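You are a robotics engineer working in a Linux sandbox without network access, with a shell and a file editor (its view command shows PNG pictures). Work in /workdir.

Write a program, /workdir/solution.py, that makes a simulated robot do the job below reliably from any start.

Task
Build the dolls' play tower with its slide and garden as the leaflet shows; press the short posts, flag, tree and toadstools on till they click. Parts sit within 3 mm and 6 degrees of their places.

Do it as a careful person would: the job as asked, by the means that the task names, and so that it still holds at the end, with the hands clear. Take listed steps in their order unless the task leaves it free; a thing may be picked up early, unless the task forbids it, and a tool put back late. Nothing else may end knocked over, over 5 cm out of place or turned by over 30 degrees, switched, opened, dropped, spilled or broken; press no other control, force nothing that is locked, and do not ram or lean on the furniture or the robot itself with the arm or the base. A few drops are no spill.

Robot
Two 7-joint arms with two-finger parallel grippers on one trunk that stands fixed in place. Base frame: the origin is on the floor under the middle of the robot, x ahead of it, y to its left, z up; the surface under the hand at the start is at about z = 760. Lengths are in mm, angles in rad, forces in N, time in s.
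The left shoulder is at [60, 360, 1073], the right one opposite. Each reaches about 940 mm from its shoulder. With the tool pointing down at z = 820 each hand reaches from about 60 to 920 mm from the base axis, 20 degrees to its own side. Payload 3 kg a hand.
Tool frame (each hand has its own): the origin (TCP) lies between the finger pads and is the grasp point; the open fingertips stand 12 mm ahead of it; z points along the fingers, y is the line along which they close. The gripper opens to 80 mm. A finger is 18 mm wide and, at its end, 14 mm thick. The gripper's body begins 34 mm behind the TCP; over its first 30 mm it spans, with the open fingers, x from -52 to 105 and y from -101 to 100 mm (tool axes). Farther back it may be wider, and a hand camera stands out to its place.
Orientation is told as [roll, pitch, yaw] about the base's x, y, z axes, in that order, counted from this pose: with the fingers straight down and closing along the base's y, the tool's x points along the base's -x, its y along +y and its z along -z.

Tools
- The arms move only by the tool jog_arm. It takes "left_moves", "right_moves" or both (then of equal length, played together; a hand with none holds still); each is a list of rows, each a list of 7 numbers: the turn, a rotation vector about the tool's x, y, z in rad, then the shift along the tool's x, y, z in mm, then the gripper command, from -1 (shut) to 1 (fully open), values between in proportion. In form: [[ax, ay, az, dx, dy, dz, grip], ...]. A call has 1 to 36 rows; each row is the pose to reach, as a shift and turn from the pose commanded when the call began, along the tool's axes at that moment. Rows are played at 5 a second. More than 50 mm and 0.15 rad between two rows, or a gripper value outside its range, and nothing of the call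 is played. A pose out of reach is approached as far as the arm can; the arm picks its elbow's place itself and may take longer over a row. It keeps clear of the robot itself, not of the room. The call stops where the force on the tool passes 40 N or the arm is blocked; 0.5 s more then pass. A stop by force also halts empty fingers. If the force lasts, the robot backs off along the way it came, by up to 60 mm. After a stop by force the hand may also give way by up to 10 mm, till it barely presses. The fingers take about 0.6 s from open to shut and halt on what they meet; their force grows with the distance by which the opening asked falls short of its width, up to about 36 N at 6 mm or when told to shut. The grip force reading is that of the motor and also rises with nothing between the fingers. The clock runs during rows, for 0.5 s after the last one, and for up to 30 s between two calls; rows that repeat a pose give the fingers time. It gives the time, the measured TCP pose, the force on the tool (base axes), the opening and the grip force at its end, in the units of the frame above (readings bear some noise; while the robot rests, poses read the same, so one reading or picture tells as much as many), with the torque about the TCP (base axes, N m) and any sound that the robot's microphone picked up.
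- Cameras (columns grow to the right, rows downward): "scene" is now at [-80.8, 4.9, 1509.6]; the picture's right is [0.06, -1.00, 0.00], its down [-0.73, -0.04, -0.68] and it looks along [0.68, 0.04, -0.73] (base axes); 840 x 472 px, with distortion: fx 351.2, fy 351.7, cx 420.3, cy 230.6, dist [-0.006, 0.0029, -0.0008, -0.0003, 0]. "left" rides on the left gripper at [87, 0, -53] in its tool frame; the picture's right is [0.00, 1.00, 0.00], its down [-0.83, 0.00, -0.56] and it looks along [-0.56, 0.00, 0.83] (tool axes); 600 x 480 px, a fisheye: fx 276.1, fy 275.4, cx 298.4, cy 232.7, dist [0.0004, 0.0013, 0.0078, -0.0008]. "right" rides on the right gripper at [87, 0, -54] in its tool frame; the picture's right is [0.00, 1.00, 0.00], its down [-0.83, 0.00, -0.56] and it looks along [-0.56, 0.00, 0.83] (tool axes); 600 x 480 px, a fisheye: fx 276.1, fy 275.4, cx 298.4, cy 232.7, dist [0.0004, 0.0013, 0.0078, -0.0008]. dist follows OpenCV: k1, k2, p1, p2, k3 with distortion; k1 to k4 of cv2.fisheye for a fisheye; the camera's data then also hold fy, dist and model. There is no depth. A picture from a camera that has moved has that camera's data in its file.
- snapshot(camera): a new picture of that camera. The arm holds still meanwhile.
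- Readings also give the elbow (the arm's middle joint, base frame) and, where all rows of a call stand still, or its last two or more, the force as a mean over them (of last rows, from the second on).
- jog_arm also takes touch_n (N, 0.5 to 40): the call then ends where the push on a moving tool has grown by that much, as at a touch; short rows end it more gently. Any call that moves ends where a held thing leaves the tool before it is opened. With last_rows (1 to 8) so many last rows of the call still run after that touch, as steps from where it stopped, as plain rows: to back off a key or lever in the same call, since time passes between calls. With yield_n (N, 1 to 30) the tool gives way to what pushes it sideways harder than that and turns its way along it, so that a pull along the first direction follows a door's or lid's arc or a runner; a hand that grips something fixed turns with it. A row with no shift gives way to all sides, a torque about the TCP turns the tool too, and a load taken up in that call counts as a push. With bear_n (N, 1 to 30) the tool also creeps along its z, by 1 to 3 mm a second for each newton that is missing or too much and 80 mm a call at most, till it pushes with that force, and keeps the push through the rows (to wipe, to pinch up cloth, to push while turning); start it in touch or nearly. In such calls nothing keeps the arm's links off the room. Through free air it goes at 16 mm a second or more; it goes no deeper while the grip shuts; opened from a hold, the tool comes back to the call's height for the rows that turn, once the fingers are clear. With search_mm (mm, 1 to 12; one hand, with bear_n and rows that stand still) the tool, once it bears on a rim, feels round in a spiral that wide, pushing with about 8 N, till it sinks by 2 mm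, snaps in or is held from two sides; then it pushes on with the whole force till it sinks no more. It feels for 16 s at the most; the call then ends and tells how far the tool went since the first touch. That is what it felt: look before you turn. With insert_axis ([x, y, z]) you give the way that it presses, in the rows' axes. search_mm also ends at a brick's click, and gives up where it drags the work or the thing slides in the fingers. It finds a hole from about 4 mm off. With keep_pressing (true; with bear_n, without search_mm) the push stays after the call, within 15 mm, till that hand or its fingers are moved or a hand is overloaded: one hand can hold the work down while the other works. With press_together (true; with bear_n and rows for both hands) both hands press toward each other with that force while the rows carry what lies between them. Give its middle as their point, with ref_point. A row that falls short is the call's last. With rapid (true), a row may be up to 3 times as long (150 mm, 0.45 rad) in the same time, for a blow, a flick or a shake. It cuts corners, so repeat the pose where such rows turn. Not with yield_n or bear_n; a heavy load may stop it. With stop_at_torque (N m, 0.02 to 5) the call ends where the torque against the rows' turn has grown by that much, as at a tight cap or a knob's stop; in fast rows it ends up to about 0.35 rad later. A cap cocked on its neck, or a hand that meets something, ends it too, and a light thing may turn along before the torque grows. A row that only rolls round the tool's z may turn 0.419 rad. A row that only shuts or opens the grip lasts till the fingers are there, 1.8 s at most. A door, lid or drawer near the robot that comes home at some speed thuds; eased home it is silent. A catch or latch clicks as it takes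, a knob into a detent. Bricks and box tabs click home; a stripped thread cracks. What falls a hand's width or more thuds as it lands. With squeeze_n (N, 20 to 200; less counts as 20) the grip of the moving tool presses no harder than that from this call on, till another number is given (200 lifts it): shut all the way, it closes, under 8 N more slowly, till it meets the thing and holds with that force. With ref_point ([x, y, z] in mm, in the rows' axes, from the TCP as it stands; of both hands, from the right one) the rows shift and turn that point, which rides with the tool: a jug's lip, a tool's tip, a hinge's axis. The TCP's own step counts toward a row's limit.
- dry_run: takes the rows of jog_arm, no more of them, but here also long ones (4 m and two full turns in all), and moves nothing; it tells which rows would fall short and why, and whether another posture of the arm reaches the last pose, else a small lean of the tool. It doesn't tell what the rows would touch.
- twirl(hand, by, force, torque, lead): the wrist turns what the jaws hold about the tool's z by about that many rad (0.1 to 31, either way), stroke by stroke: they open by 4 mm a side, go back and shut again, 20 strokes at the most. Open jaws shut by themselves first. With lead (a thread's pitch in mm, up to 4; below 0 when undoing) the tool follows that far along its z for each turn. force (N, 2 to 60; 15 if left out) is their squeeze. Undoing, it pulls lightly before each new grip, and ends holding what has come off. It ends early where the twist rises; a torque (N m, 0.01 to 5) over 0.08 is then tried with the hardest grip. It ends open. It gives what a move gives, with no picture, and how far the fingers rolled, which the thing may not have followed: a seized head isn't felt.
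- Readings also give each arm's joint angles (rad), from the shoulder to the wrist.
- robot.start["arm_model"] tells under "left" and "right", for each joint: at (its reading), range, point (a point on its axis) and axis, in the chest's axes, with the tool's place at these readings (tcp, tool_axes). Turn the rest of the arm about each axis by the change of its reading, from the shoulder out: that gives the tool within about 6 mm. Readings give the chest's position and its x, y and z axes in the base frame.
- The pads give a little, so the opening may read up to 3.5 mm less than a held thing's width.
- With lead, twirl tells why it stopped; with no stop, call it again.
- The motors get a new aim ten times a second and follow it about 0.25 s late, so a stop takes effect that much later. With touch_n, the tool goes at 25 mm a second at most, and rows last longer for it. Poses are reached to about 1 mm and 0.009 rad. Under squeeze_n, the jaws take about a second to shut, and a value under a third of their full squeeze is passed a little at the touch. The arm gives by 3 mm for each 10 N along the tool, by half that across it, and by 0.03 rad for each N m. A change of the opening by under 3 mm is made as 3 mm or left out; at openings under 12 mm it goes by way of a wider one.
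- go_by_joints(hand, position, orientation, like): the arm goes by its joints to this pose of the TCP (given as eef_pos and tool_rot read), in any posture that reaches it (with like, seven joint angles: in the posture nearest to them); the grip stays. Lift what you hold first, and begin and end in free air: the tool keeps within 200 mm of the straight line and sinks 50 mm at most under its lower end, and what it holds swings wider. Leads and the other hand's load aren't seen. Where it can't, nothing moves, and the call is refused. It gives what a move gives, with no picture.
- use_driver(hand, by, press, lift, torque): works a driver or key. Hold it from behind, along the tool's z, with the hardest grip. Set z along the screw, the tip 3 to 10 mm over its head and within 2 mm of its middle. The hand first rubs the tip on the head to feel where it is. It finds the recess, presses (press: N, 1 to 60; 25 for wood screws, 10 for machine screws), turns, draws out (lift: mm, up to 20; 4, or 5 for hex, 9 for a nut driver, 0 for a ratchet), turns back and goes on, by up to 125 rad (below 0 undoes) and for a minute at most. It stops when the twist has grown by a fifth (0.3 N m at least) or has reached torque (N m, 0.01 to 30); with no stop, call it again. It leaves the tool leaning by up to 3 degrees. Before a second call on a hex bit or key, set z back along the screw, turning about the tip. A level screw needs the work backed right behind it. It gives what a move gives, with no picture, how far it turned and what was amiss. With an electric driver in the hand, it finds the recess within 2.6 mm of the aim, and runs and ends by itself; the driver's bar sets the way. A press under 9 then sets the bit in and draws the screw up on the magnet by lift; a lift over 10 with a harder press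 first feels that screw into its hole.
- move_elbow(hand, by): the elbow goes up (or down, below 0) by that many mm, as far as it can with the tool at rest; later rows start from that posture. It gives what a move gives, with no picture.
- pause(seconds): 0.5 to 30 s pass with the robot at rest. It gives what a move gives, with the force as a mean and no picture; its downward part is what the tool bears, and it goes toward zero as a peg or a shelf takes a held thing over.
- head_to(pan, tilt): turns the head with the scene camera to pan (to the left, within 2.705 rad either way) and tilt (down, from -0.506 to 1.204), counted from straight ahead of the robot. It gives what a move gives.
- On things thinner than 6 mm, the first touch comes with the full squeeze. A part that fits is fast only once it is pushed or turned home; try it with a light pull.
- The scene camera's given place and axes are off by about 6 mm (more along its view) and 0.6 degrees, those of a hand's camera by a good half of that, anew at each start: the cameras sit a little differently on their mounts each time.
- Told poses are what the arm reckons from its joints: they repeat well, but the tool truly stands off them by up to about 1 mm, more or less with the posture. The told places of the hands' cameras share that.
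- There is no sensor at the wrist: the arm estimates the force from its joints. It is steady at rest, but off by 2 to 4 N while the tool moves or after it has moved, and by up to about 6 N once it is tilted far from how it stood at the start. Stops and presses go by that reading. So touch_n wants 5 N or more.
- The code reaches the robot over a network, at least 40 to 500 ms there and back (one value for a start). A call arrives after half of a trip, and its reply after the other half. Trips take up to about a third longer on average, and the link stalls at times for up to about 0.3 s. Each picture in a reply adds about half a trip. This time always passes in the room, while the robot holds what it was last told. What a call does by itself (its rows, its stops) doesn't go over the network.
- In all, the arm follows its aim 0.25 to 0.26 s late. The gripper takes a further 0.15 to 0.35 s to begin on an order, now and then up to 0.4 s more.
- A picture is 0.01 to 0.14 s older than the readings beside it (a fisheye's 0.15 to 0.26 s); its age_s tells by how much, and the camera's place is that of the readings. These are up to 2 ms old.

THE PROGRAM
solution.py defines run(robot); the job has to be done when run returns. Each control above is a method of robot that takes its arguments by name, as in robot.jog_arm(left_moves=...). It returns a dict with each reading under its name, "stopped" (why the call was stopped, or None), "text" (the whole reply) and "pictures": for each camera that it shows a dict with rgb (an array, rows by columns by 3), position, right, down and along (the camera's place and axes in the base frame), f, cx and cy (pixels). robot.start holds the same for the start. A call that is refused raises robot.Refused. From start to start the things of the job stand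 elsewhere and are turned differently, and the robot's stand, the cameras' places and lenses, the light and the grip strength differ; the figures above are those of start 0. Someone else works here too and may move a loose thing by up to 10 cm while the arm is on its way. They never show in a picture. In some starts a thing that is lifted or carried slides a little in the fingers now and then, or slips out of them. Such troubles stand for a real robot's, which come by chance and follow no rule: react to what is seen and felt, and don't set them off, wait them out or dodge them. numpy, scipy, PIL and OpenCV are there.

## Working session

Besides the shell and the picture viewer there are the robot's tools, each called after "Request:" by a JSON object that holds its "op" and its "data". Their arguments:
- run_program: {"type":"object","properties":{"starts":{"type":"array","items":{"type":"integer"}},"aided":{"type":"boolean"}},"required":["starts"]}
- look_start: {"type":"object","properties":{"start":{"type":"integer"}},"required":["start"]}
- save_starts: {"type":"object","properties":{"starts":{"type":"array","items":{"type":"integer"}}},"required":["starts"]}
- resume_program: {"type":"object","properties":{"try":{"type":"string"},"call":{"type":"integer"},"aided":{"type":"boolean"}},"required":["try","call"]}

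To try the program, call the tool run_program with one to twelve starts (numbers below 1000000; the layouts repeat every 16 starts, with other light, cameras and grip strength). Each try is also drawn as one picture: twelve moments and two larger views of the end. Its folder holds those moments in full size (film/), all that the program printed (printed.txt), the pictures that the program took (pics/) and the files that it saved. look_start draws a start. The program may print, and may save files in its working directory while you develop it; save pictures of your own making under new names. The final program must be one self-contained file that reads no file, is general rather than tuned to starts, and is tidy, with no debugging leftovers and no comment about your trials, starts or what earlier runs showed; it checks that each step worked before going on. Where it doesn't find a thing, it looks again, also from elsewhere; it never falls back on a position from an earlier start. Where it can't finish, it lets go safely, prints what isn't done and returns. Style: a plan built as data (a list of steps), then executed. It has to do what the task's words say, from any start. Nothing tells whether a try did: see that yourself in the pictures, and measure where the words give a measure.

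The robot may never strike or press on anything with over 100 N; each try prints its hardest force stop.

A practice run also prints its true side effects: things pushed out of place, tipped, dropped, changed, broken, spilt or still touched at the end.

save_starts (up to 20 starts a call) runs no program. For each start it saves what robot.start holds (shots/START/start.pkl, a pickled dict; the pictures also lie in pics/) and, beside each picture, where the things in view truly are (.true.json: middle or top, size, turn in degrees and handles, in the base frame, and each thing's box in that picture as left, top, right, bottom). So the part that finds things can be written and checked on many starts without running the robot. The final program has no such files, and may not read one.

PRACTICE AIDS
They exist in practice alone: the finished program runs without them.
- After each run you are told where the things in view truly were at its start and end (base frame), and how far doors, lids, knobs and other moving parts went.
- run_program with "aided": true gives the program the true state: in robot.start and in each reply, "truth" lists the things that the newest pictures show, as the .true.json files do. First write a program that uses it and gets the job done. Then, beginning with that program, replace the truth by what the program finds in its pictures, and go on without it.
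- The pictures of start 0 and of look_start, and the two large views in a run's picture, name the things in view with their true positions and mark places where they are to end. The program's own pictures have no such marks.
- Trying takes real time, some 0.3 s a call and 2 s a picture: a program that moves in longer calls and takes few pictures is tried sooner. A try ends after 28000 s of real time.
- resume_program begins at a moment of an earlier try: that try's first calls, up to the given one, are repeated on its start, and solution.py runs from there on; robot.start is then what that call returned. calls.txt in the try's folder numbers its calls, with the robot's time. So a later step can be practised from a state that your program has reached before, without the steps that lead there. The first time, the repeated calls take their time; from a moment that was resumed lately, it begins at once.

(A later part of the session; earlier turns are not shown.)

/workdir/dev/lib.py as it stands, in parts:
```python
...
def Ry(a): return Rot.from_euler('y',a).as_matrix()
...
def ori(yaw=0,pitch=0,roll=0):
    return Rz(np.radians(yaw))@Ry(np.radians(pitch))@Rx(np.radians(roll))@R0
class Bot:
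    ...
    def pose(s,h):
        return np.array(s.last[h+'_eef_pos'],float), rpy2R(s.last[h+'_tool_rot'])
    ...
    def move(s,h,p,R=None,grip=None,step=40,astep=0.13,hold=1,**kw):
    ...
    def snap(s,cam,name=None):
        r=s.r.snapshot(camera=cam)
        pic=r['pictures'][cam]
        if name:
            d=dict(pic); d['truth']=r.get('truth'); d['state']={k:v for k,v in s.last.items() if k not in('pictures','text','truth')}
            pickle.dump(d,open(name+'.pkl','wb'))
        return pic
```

View /workdir/pics/v.png

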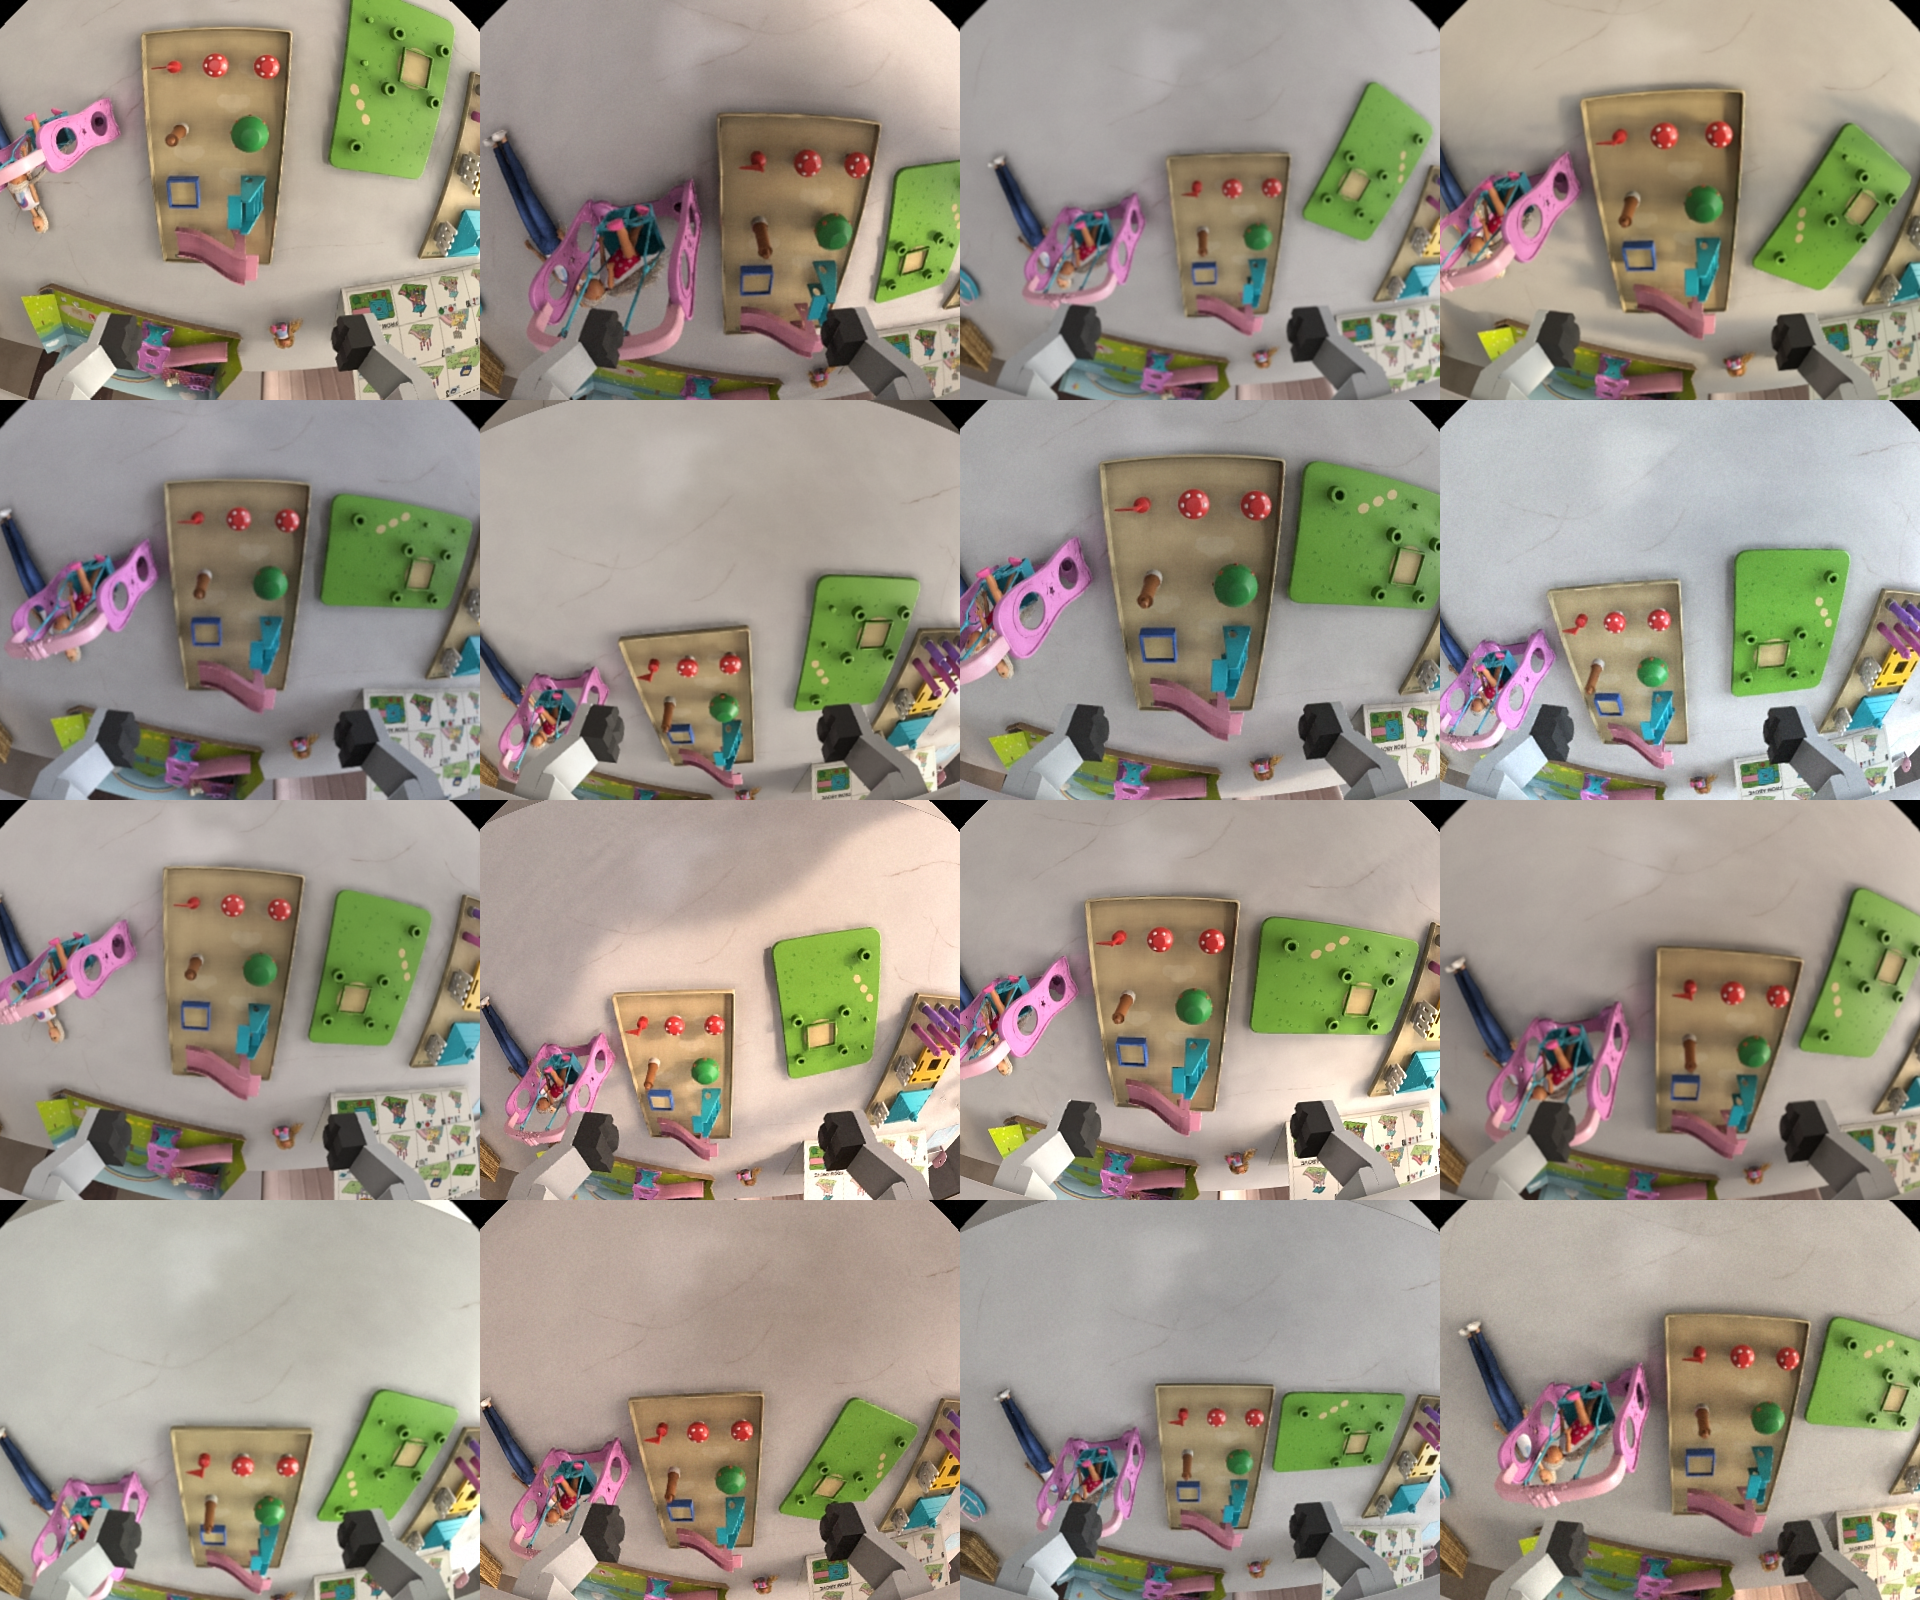

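```bash
cd /workdir; cat >> dev/lib.py <<'EOF'

class Cam:
    def __init__(s,d):
        s.d=d; s.p=np.array(d['position'],float)
        R=np.array([d['right'],d['down'],d['along']],float).T
        u,_,vt=np.linalg.svd(R); s.R=u@vt
        s.fx=d['f']; s.fy=d['fy']; s.cx=d['cx']; s.cy=d['cy']; s.k=np.array(d['dist'],float); s.fish=d['model']=='fisheye'
        s.rgb=d.get('rgb')
    def project(s,P):
        q=(np.asarray(P,float)-s.p)@s.R
        x,y,z=q[...,0],q[...,1],q[...,2]
        if s.fish:
            r=np.hypot(x,y)+1e-12; t=np.arctan2(r,z); t2=t*t
            td=t*(1+t2*(s.k[0]+t2*(s.k[1]+t2*(s.k[2]+t2*s.k[3]))))
            return np.stack([s.fx*td*x/r+s.cx,s.fy*td*y/r+s.cy],-1)
        a=x/z;b=y/z;r2=a*a+b*b;k=s.k
        f=1+r2*(k[0]+r2*(k[1]+r2*k[4]))
        return np.stack([s.fx*(a*f+2*k[2]*a*b+k[3]*(r2+2*a*a))+s.cx,s.fy*(b*f+k[2]*(r2+2*b*b)+2*k[3]*a*b)+s.cy],-1)
    def ray(s,uv):
        uv=np.asarray(uv,float); a=(uv[...,0]-s.cx)/s.fx; b=(uv[...,1]-s.cy)/s.fy
        if s.fish:
            td=np.hypot(a,b)+1e-12; t=td.copy()
            for _ in range(8):
                t2=t*t; t=td/(1+t2*(s.k[0]+t2*(s.k[1]+t2*(s.k[2]+t2*s.k[3]))))
            v=np.stack([np.sin(t)*a/td,np.sin(t)*b/td,np.cos(t)],-1)
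        else:
            x,y=a.copy(),b.copy();k=s.k
            for _ in range(8):
                r2=x*x+y*y;f=1+r2*(k[0]+r2*(k[1]+r2*k[4]))
                x,y=(a-2*k[2]*x*y-k[3]*(r2+2*x*x))/f,(b-k[2]*(r2+2*y*y)-2*k[3]*x*y)/f
            v=np.stack([x,y,np.ones_like(x)],-1); v/=np.linalg.norm(v,axis=-1,keepdims=True)
        return v@s.R.T
    def onz(s,uv,z):
        v=s.ray(uv); return s.p+v*((z-s.p[2])/v[...,2])[...,None]
    def plane(s,o,ex,ey,w,h,res=4,img=None):
        """picture of the plane through o: columns along ex, rows along ey"""
        u=(np.arange(int(w*res))+.5)/res-w/2; v=(np.arange(int(h*res))+.5)/res-h/2
        P=np.asarray(o,float)+u[None,:,None]*np.asarray(ex,float)+v[:,None,None]*np.asarray(ey,float)
        m=s.project(P).astype(np.float32)
        return cv2.remap(s.rgb if img is None else img,m[...,0],m[...,1],cv2.INTER_CUBIC)
def load(p): return Cam(pickle.load(open(p,'rb')))
def tri(cams,uvs):
    A=np.zeros((3,3));b=np.zeros(3)
    for c,uv in zip(cams,uvs):
        v=c.ray(uv);M=np.eye(3)-np.outer(v,v);A+=M;b+=M@c.p
    return np.linalg.solve(A,b)
def save(name,rgb): cv2.imwrite('/workdir/pics/'+name+'.png',np.ascontiguousarray(rgb[...,::-1]))
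CAMP=np.array([87.,0,-53]); CAMA=np.array([-0.5628,0,0.8266])
def viewpose(target,dist,yaw,pitch,off=0.):
    """tool pose whose camera sees target at dist, off rad above the optical axis"""
    R=ori(yaw,pitch)
    a=Ry(off)@CAMA
    return np.asarray(target,float)-R@(CAMP+a*dist),R
def grid(im,w,h,res,step=10,ox=0,oy=0,sx=1,sy=1):
    im=im.copy()
    for k in range(-60,61):
        x=int(round(((k*step-ox)*sx+w/2)*res-.5)); y=int(round(((k*step-oy)*sy+h/2)*res-.5))
        if 0<=x<im.shape[1]:
            im[::3,x]=(255,255,255) if k%5 else (0,0,255); cv2.putText(im,str(k*step),(x+2,12),0,.38,(0,0,0),1)
        if 0<=y<im.shape[0]:
            im[y,::3]=(255,255,255) if k%5 else (0,0,255); cv2.putText(im,str(k*step),(2,y-2),0,.38,(0,0,0),1)
    return im
EOF
python3 - <<'EOF'
import sys; sys.path.insert(0,'dev')
from lib import *
c=load('runs/003_start0/c.pkl')
f=lambda x,y:np.array([599-x/2.4,479-y/2.4])
print(c.onz(f(292,1032),760),c.onz(f(1213,921),760))
a,b=c.onz(f(292,1032),760),c.onz(f(1213,921),760)
ex=(b-a)/np.linalg.norm(b-a)
for base,uv in((a,f(282,328)),(b,f(1142,335))):
    v=c.ray(uv); t=((base-c.p)@ex)/(v@ex); print(c.p+v*t)
d=pickle.load(open('shots/6/start.pkl','rb'))
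print(Cam(d['pictures']['scene']).onz(np.array([[180+(1103-750+750-750+0)/1.5,40+(1497-1305)/1.5]]),760))
EOF
```

```text
[860.58993458 505.79186157 760.        ] [911.57591456  89.67245441 760.        ]
[1002.68651514  523.20256938 1022.23270752]
[1062.62383624  108.17994572 1022.18818663]
[[935.45765689 133.27485498 760.        ]]
```

View /workdir/shots/6/pics/000_left.png

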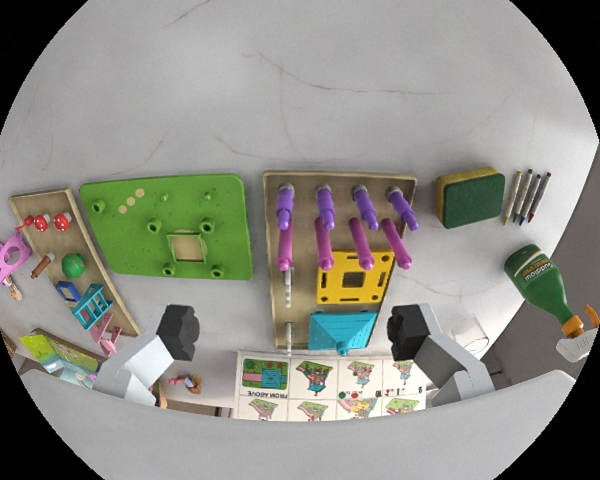

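```bash
cd /workdir; python3 - <<'EOF'
import sys; sys.path.insert(0,'dev')
from lib import *
d=pickle.load(open('shots/6/start.pkl','rb'))
c=Cam(d['pictures']['left'])
print(c.onz(np.array([[238,352],[300,354],[380,357]]),760))
EOF
cat > solution.py <<'EOF'
import sys,os
sys.path.insert(0,'/workdir/dev')
from lib import *
def run(robot):
    b=Bot(robot)
    c=Cam(robot.start['pictures']['left'])
    A,B=c.onz(np.array([[238,352],[380,357]]),760)
    ex=(A-B)/np.linalg.norm(A-B); n=np.array([-ex[1],ex[0],0]); up=n*0.485+np.array([0,0,0.875])
    yaw=np.degrees(np.arctan2(n[1],n[0]))
    b.move('right',[600,-330,1100],ori(0,0))
    b.move('left',[650,260,1100],ori(0,-20))
    for r,hh in enumerate((225,138,50)):
        for k in (range(4) if r%2==0 else range(3,-1,-1)):
            T=A-ex*(57+102*(3-k))+up*hh
            p,R=viewpose(T,150,yaw,-30 if r<2 else -12,0.0 if r<2 else -0.0)
            print(r,k,T,p)
            b.move('left',p,R)
            b.snap('left',f'leaf{r}{k}')
    b.move('left',[700,300,1050],ori(0,0))
    pickle.dump((A,ex,up),open('leafframe.pkl','wb'))
    def views(h,name,T,lst):
        for i,(dist,yaw,pitch,off) in enumerate(lst):
            p,R=viewpose(T,dist,yaw,pitch,off)
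            p0,_=b.pose(h)
            print(name,i,p.round())
            b.move(h,p,R)
            print('   ',b.last[h+'_eef_pos'])
            b.snap(h,f'{name}{i}')
    views('left','roof',[825,307,790],[(190,0,0,.4),(170,0,15,.2)])
    views('left','deck',[687,311,780],[(175,0,10,.42),(190,0,0,0)])
    views('left','posts',[577,282,800],[(170,0,10,.42),(220,0,0,0)])
    b.move('left',[600,400,1100],ori(0,0))
    b.move('right',[600,36,1000],ori(0,0))
    views('right','plate',[613,36,770],[(240,0,10,.42)])
    views('right','plateA',[620,70,770],[(125,0,10,.42),(160,0,0,0)])
    views('right','plateB',[600,-30,770],[(125,0,10,.42),(160,0,0,0)])
    b.move('right',[600,-200,1000],ori(0,0))
    views('right','toad',[570,-207,790],[(150,0,10,.42),(170,0,0,0)])
    views('right','tree',[660,-207,790],[(150,0,10,.42),(190,0,0,0)])
    views('right','lad',[755,-200,800],[(150,0,10,.42),(180,0,0,0)])
    views('right','slide',[845,-208,800],[(150,0,10,.42),(170,0,0,0)])
EOF
```

```text
[[918.72772021 103.36031604 760.        ]
 [919.73023347 233.43273201 760.        ]
 [949.10237099 410.82684269 760.        ]]
```

Request:
{"op": "run_program", "data": {"starts": [6], "aided": true}}

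```text
start 6: the program ran to its end; ended at 66 s after 68 calls; force stops 0; side effects: none; picture: runs/004_start6/film.png
truly, at the start (base frame, mm): tower lawn plate middle [613.0, 36.0, 770.0], turned -91.0 degrees; toy sandpit middle [755.0, -252.0, 773.0], turned -90.0 degrees; tall post middle [600.0, 348.0, 808.0], turned -91.0 degrees; tall post middle [599.0, 304.0, 808.0], turned -91.0 degrees; tall post middle [599.0, 260.0, 808.0], turned -91.0 degrees; tall post middle [598.0, 216.0, 808.0], turned -91.0 degrees; tower deck middle [687.0, 311.0, 776.0], turned -91.0 degrees; slide chute middle [845.0, -208.0, 804.0], turned -90.0 degrees; toy ladder middle [755.0, -162.0, 804.0], turned 90.0 degrees; toy railing middle [686.0, 217.0, 787.0], turned -1.0 degrees; toy railing middle [824.0, 215.0, 787.0], turned -1.0 degrees; tower roof middle [825.0, 307.0, 794.0], turned -91.0 degrees; short post middle [555.0, 349.0, 804.0], turned -91.0 degrees; short post middle [554.0, 305.0, 804.0], turned -91.0 degrees; short post middle [554.0, 261.0, 804.0], turned -91.0 degrees; short post middle [553.0, 217.0, 804.0], turned -91.0 degrees
truly, at the end (base frame, mm): tower lawn plate middle [613.0, 36.0, 770.0], turned -91.0 degrees; toy sandpit middle [755.0, -252.0, 773.0], turned -90.0 degrees; tall post middle [600.0, 348.0, 808.0], turned -91.0 degrees; tall post middle [599.0, 304.0, 808.0], turned -91.0 degrees; tall post middle [599.0, 260.0, 808.0], turned -91.0 degrees; tall post middle [598.0, 216.0, 808.0], turned -91.0 degrees; tower deck middle [687.0, 311.0, 776.0], turned -91.0 degrees; slide chute middle [845.0, -208.0, 804.0], turned -90.0 degrees; toy ladder middle [755.0, -162.0, 804.0], turned 90.0 degrees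; toy railing middle [686.0, 217.0, 787.0], turned -1.0 degrees; toy railing middle [824.0, 215.0, 787.0], turned -1.0 degrees; tower roof middle [825.0, 307.0, 794.0], turned -91.0 degrees; short post middle [555.0, 349.0, 804.0], turned -91.0 degrees; short post middle [554.0, 305.0, 804.0], turned -91.0 degrees; short post middle [554.0, 261.0, 804.0], turned -91.0 degrees; short post middle [553.0, 217.0, 804.0], turned -91.0 degrees
0 0 [1063.01117211  453.87358417  956.875     ] [1029.91164266  457.14349019 1019.64414341]
0 1 [1052.98339545  352.36770407  956.875     ] [1019.883866    355.63761009 1019.64414341]
0 2 [1042.95561879  250.86182396  956.875     ] [1009.85608934  254.13172999 1019.64414341]
0 3 [1032.92784213  149.35594386  956.875     ] [ 999.82831268  152.62584989 1019.64414341]
1 3 [990.9372479  153.50419912 880.75      ] [957.83771846 156.77410514 943.51914341]
1 2 [1000.96502456  255.01007922  880.75      ] [967.86549512 258.27998524 943.51914341]
1 1 [1010.99280122  356.51595932  880.75      ] [977.89327178 359.78586535 943.51914341]
1 0 [1021.02057789  458.02183942  880.75      ] [987.92104844 461.29174545 943.51914341]
2 0 [978.54733315 462.21777578 803.75      ] [966.37057819 463.42071869 873.72511034]
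2 1 [968.51955649 360.71189567 803.75      ] [956.34280153 361.91483859 873.72511034]
2 2 [958.49177983 259.20601557 803.75      ] [946.31502487 260.40895849 873.72511034]
2 3 [948.46400317 157.70013547 803.75      ] [936.28724821 158.90307838 873.72511034]
roof 0 [875. 307. 923.]
    [862.4, 306.6, 930.3]
roof 1 [872. 307. 885.]
    [862.3, 306.6, 930.8]
deck 0 [763. 311. 888.]
    [762.9, 310.3, 887.0]
deck 1 [667. 311. 884.]
    [667.1, 310.3, 884.1]
posts 0 [653. 282. 903.]
    [653.0, 282.2, 902.8]
posts 1 [540. 282. 929.]
    [540.1, 281.9, 928.5]
plate 0 [689.  36. 943.]
    [689.1, 35.7, 942.1]
plateA 0 [696.  70. 828.]
    [695.9, 69.6, 828.0]
plateA 1 [617.  70. 849.]
    [617.3, 69.8, 849.6]
plateB 0 [676. -30. 828.]
    [676.1, -29.6, 828.5]
plateB 1 [597. -30. 849.]
    [596.6, -29.5, 849.1]
toad 0 [ 646. -207.  873.]
    [646.8, -206.9, 872.3]
toad 1 [ 561. -207.  878.]
    [560.6, -207.2, 878.0]
tree 0 [ 736. -207.  873.]
    [736.8, -206.1, 871.8]
tree 1 [ 640. -207.  894.]
    [639.5, -207.0, 894.1]
lad 0 [ 831. -200.  883.]
    [815.7, -201.0, 882.5]
lad 1 [ 741. -200.  896.]
    [740.8, -200.6, 897.0]
slide 0 [ 921. -208.  883.]
    [832.6, -203.8, 887.9]
slide 1 [ 836. -208.  888.]
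    [835.9, -208.0, 889.2]
```

```bash
cd /workdir; python3 - <<'EOF'
import sys; sys.path.insert(0,'dev')
from lib import *
D='runs/004_start6/'
A,ex,up=pickle.load(open(D+'leafframe.pkl','rb'))
out=[]
for r,hh in enumerate((225,138,50)):
    row=[]
    for k in range(4):
        T=A-ex*(57+102*(3-k))+up*hh
        c=load(D+f'leaf{r}{k}.pkl')
        row.append(c.plane(T,ex,-up,124,110,4))
    out.append(np.hstack(row))
save('v',np.vstack(out))
EOF
```

```text
(no output)
```

View /workdir/pics/v.png

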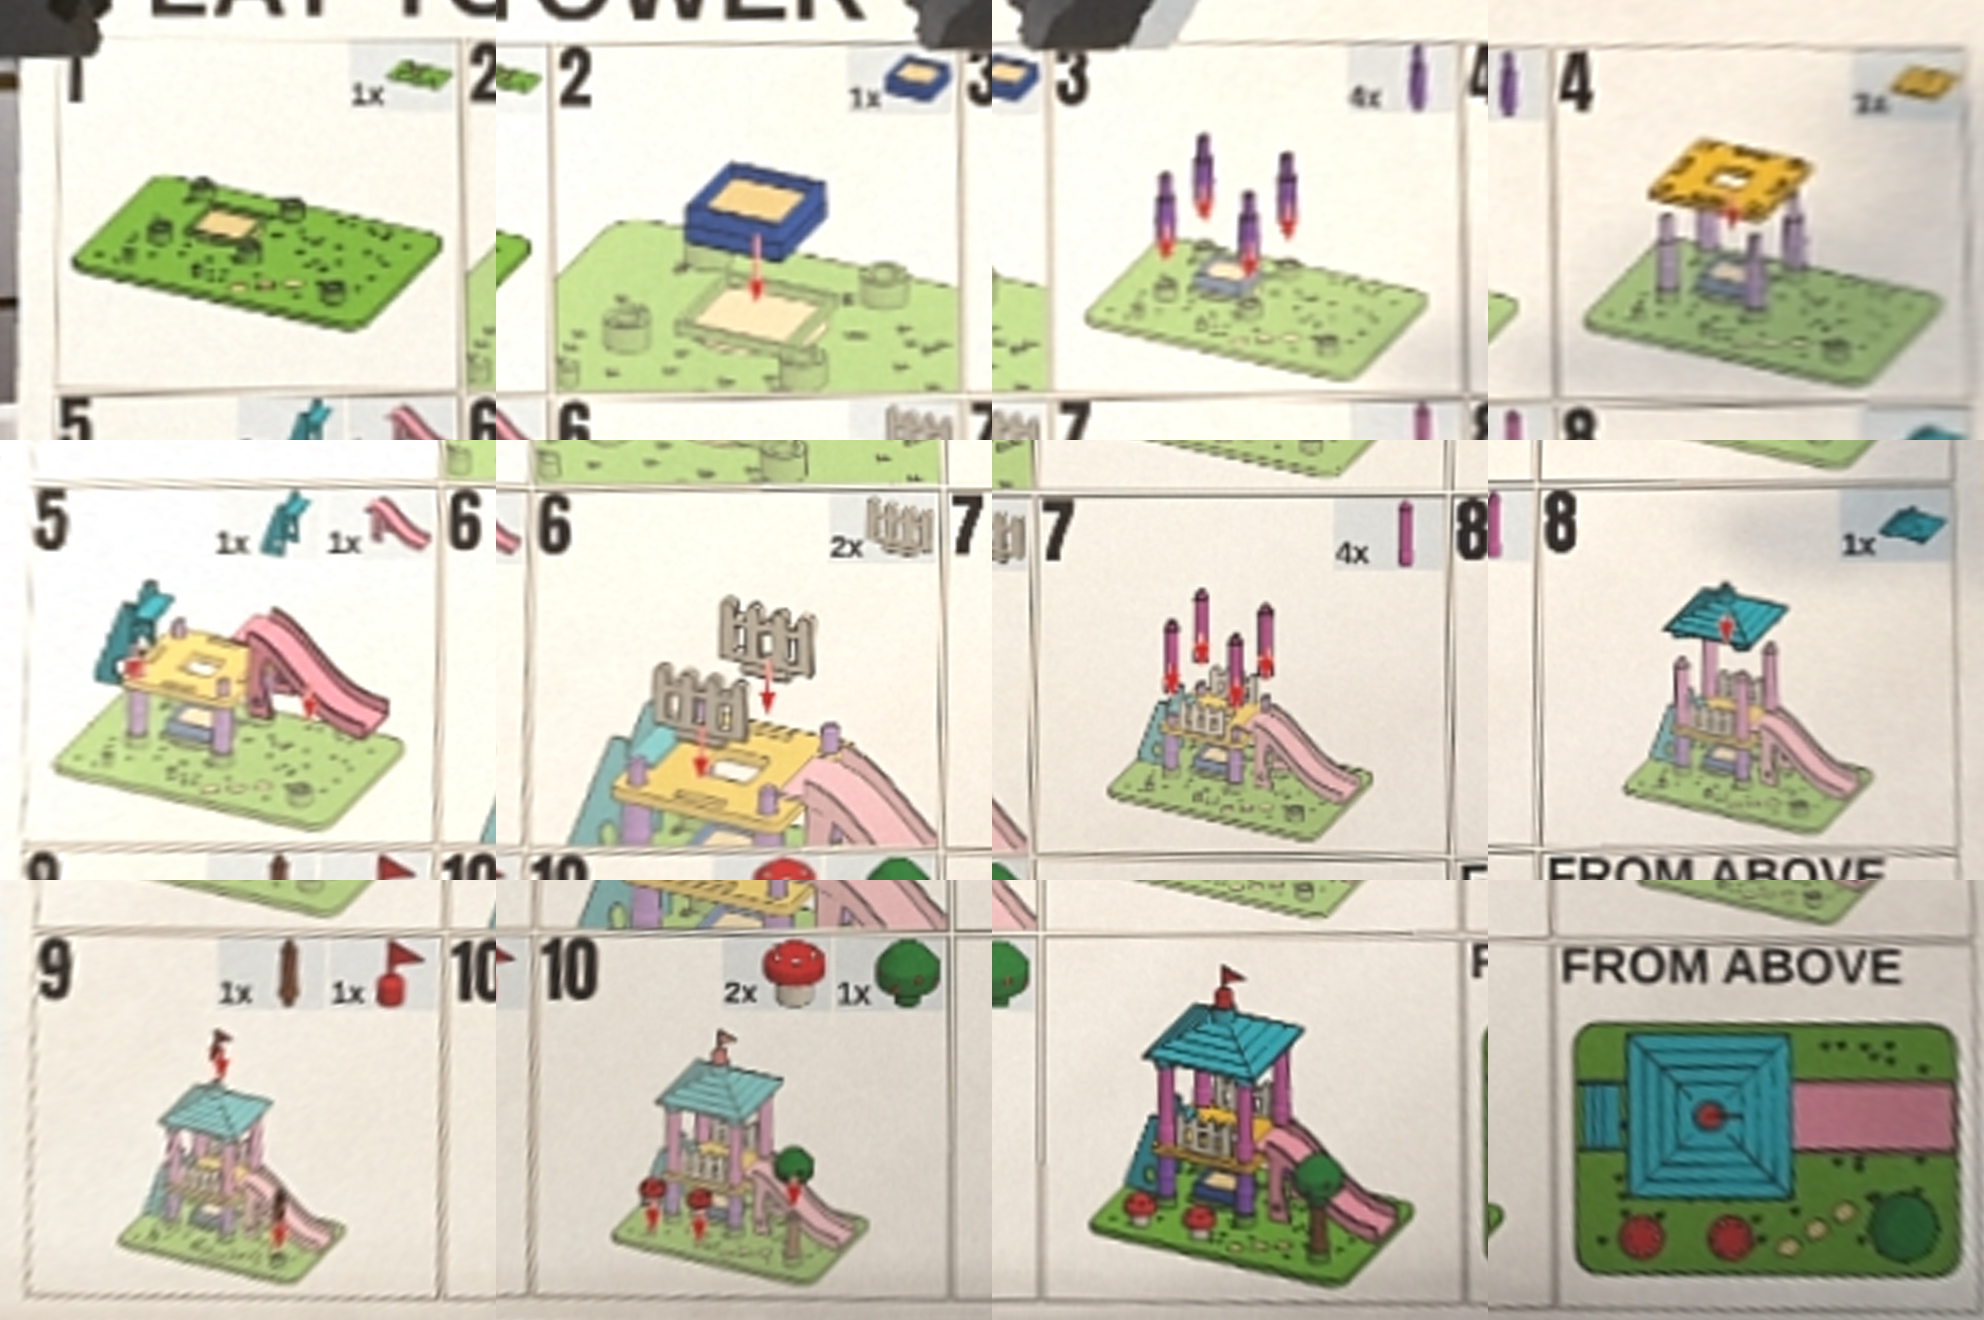

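```bash
cd /workdir; python3 - <<'EOF'
import sys; sys.path.insert(0,'dev')
from lib import *
D='runs/004_start6/'
def sheet(names,out):
    ims=[cv2.resize(np.rot90(load(D+n+'.pkl').rgb,2)[100:,50:550],None,fx=2,fy=2,interpolation=cv2.INTER_CUBIC) for n in names]
    save(out,np.vstack([np.hstack(ims[i:i+2]) for i in range(0,len(ims),2)]))
sheet(['roof0','deck0','deck1','posts1'],'v')
sheet(['plate0','plateA0','plateA1','plateB1'],'v1')
sheet(['toad1','tree1','lad0','slide1'],'v2')
EOF
```

```text
(no output)
```

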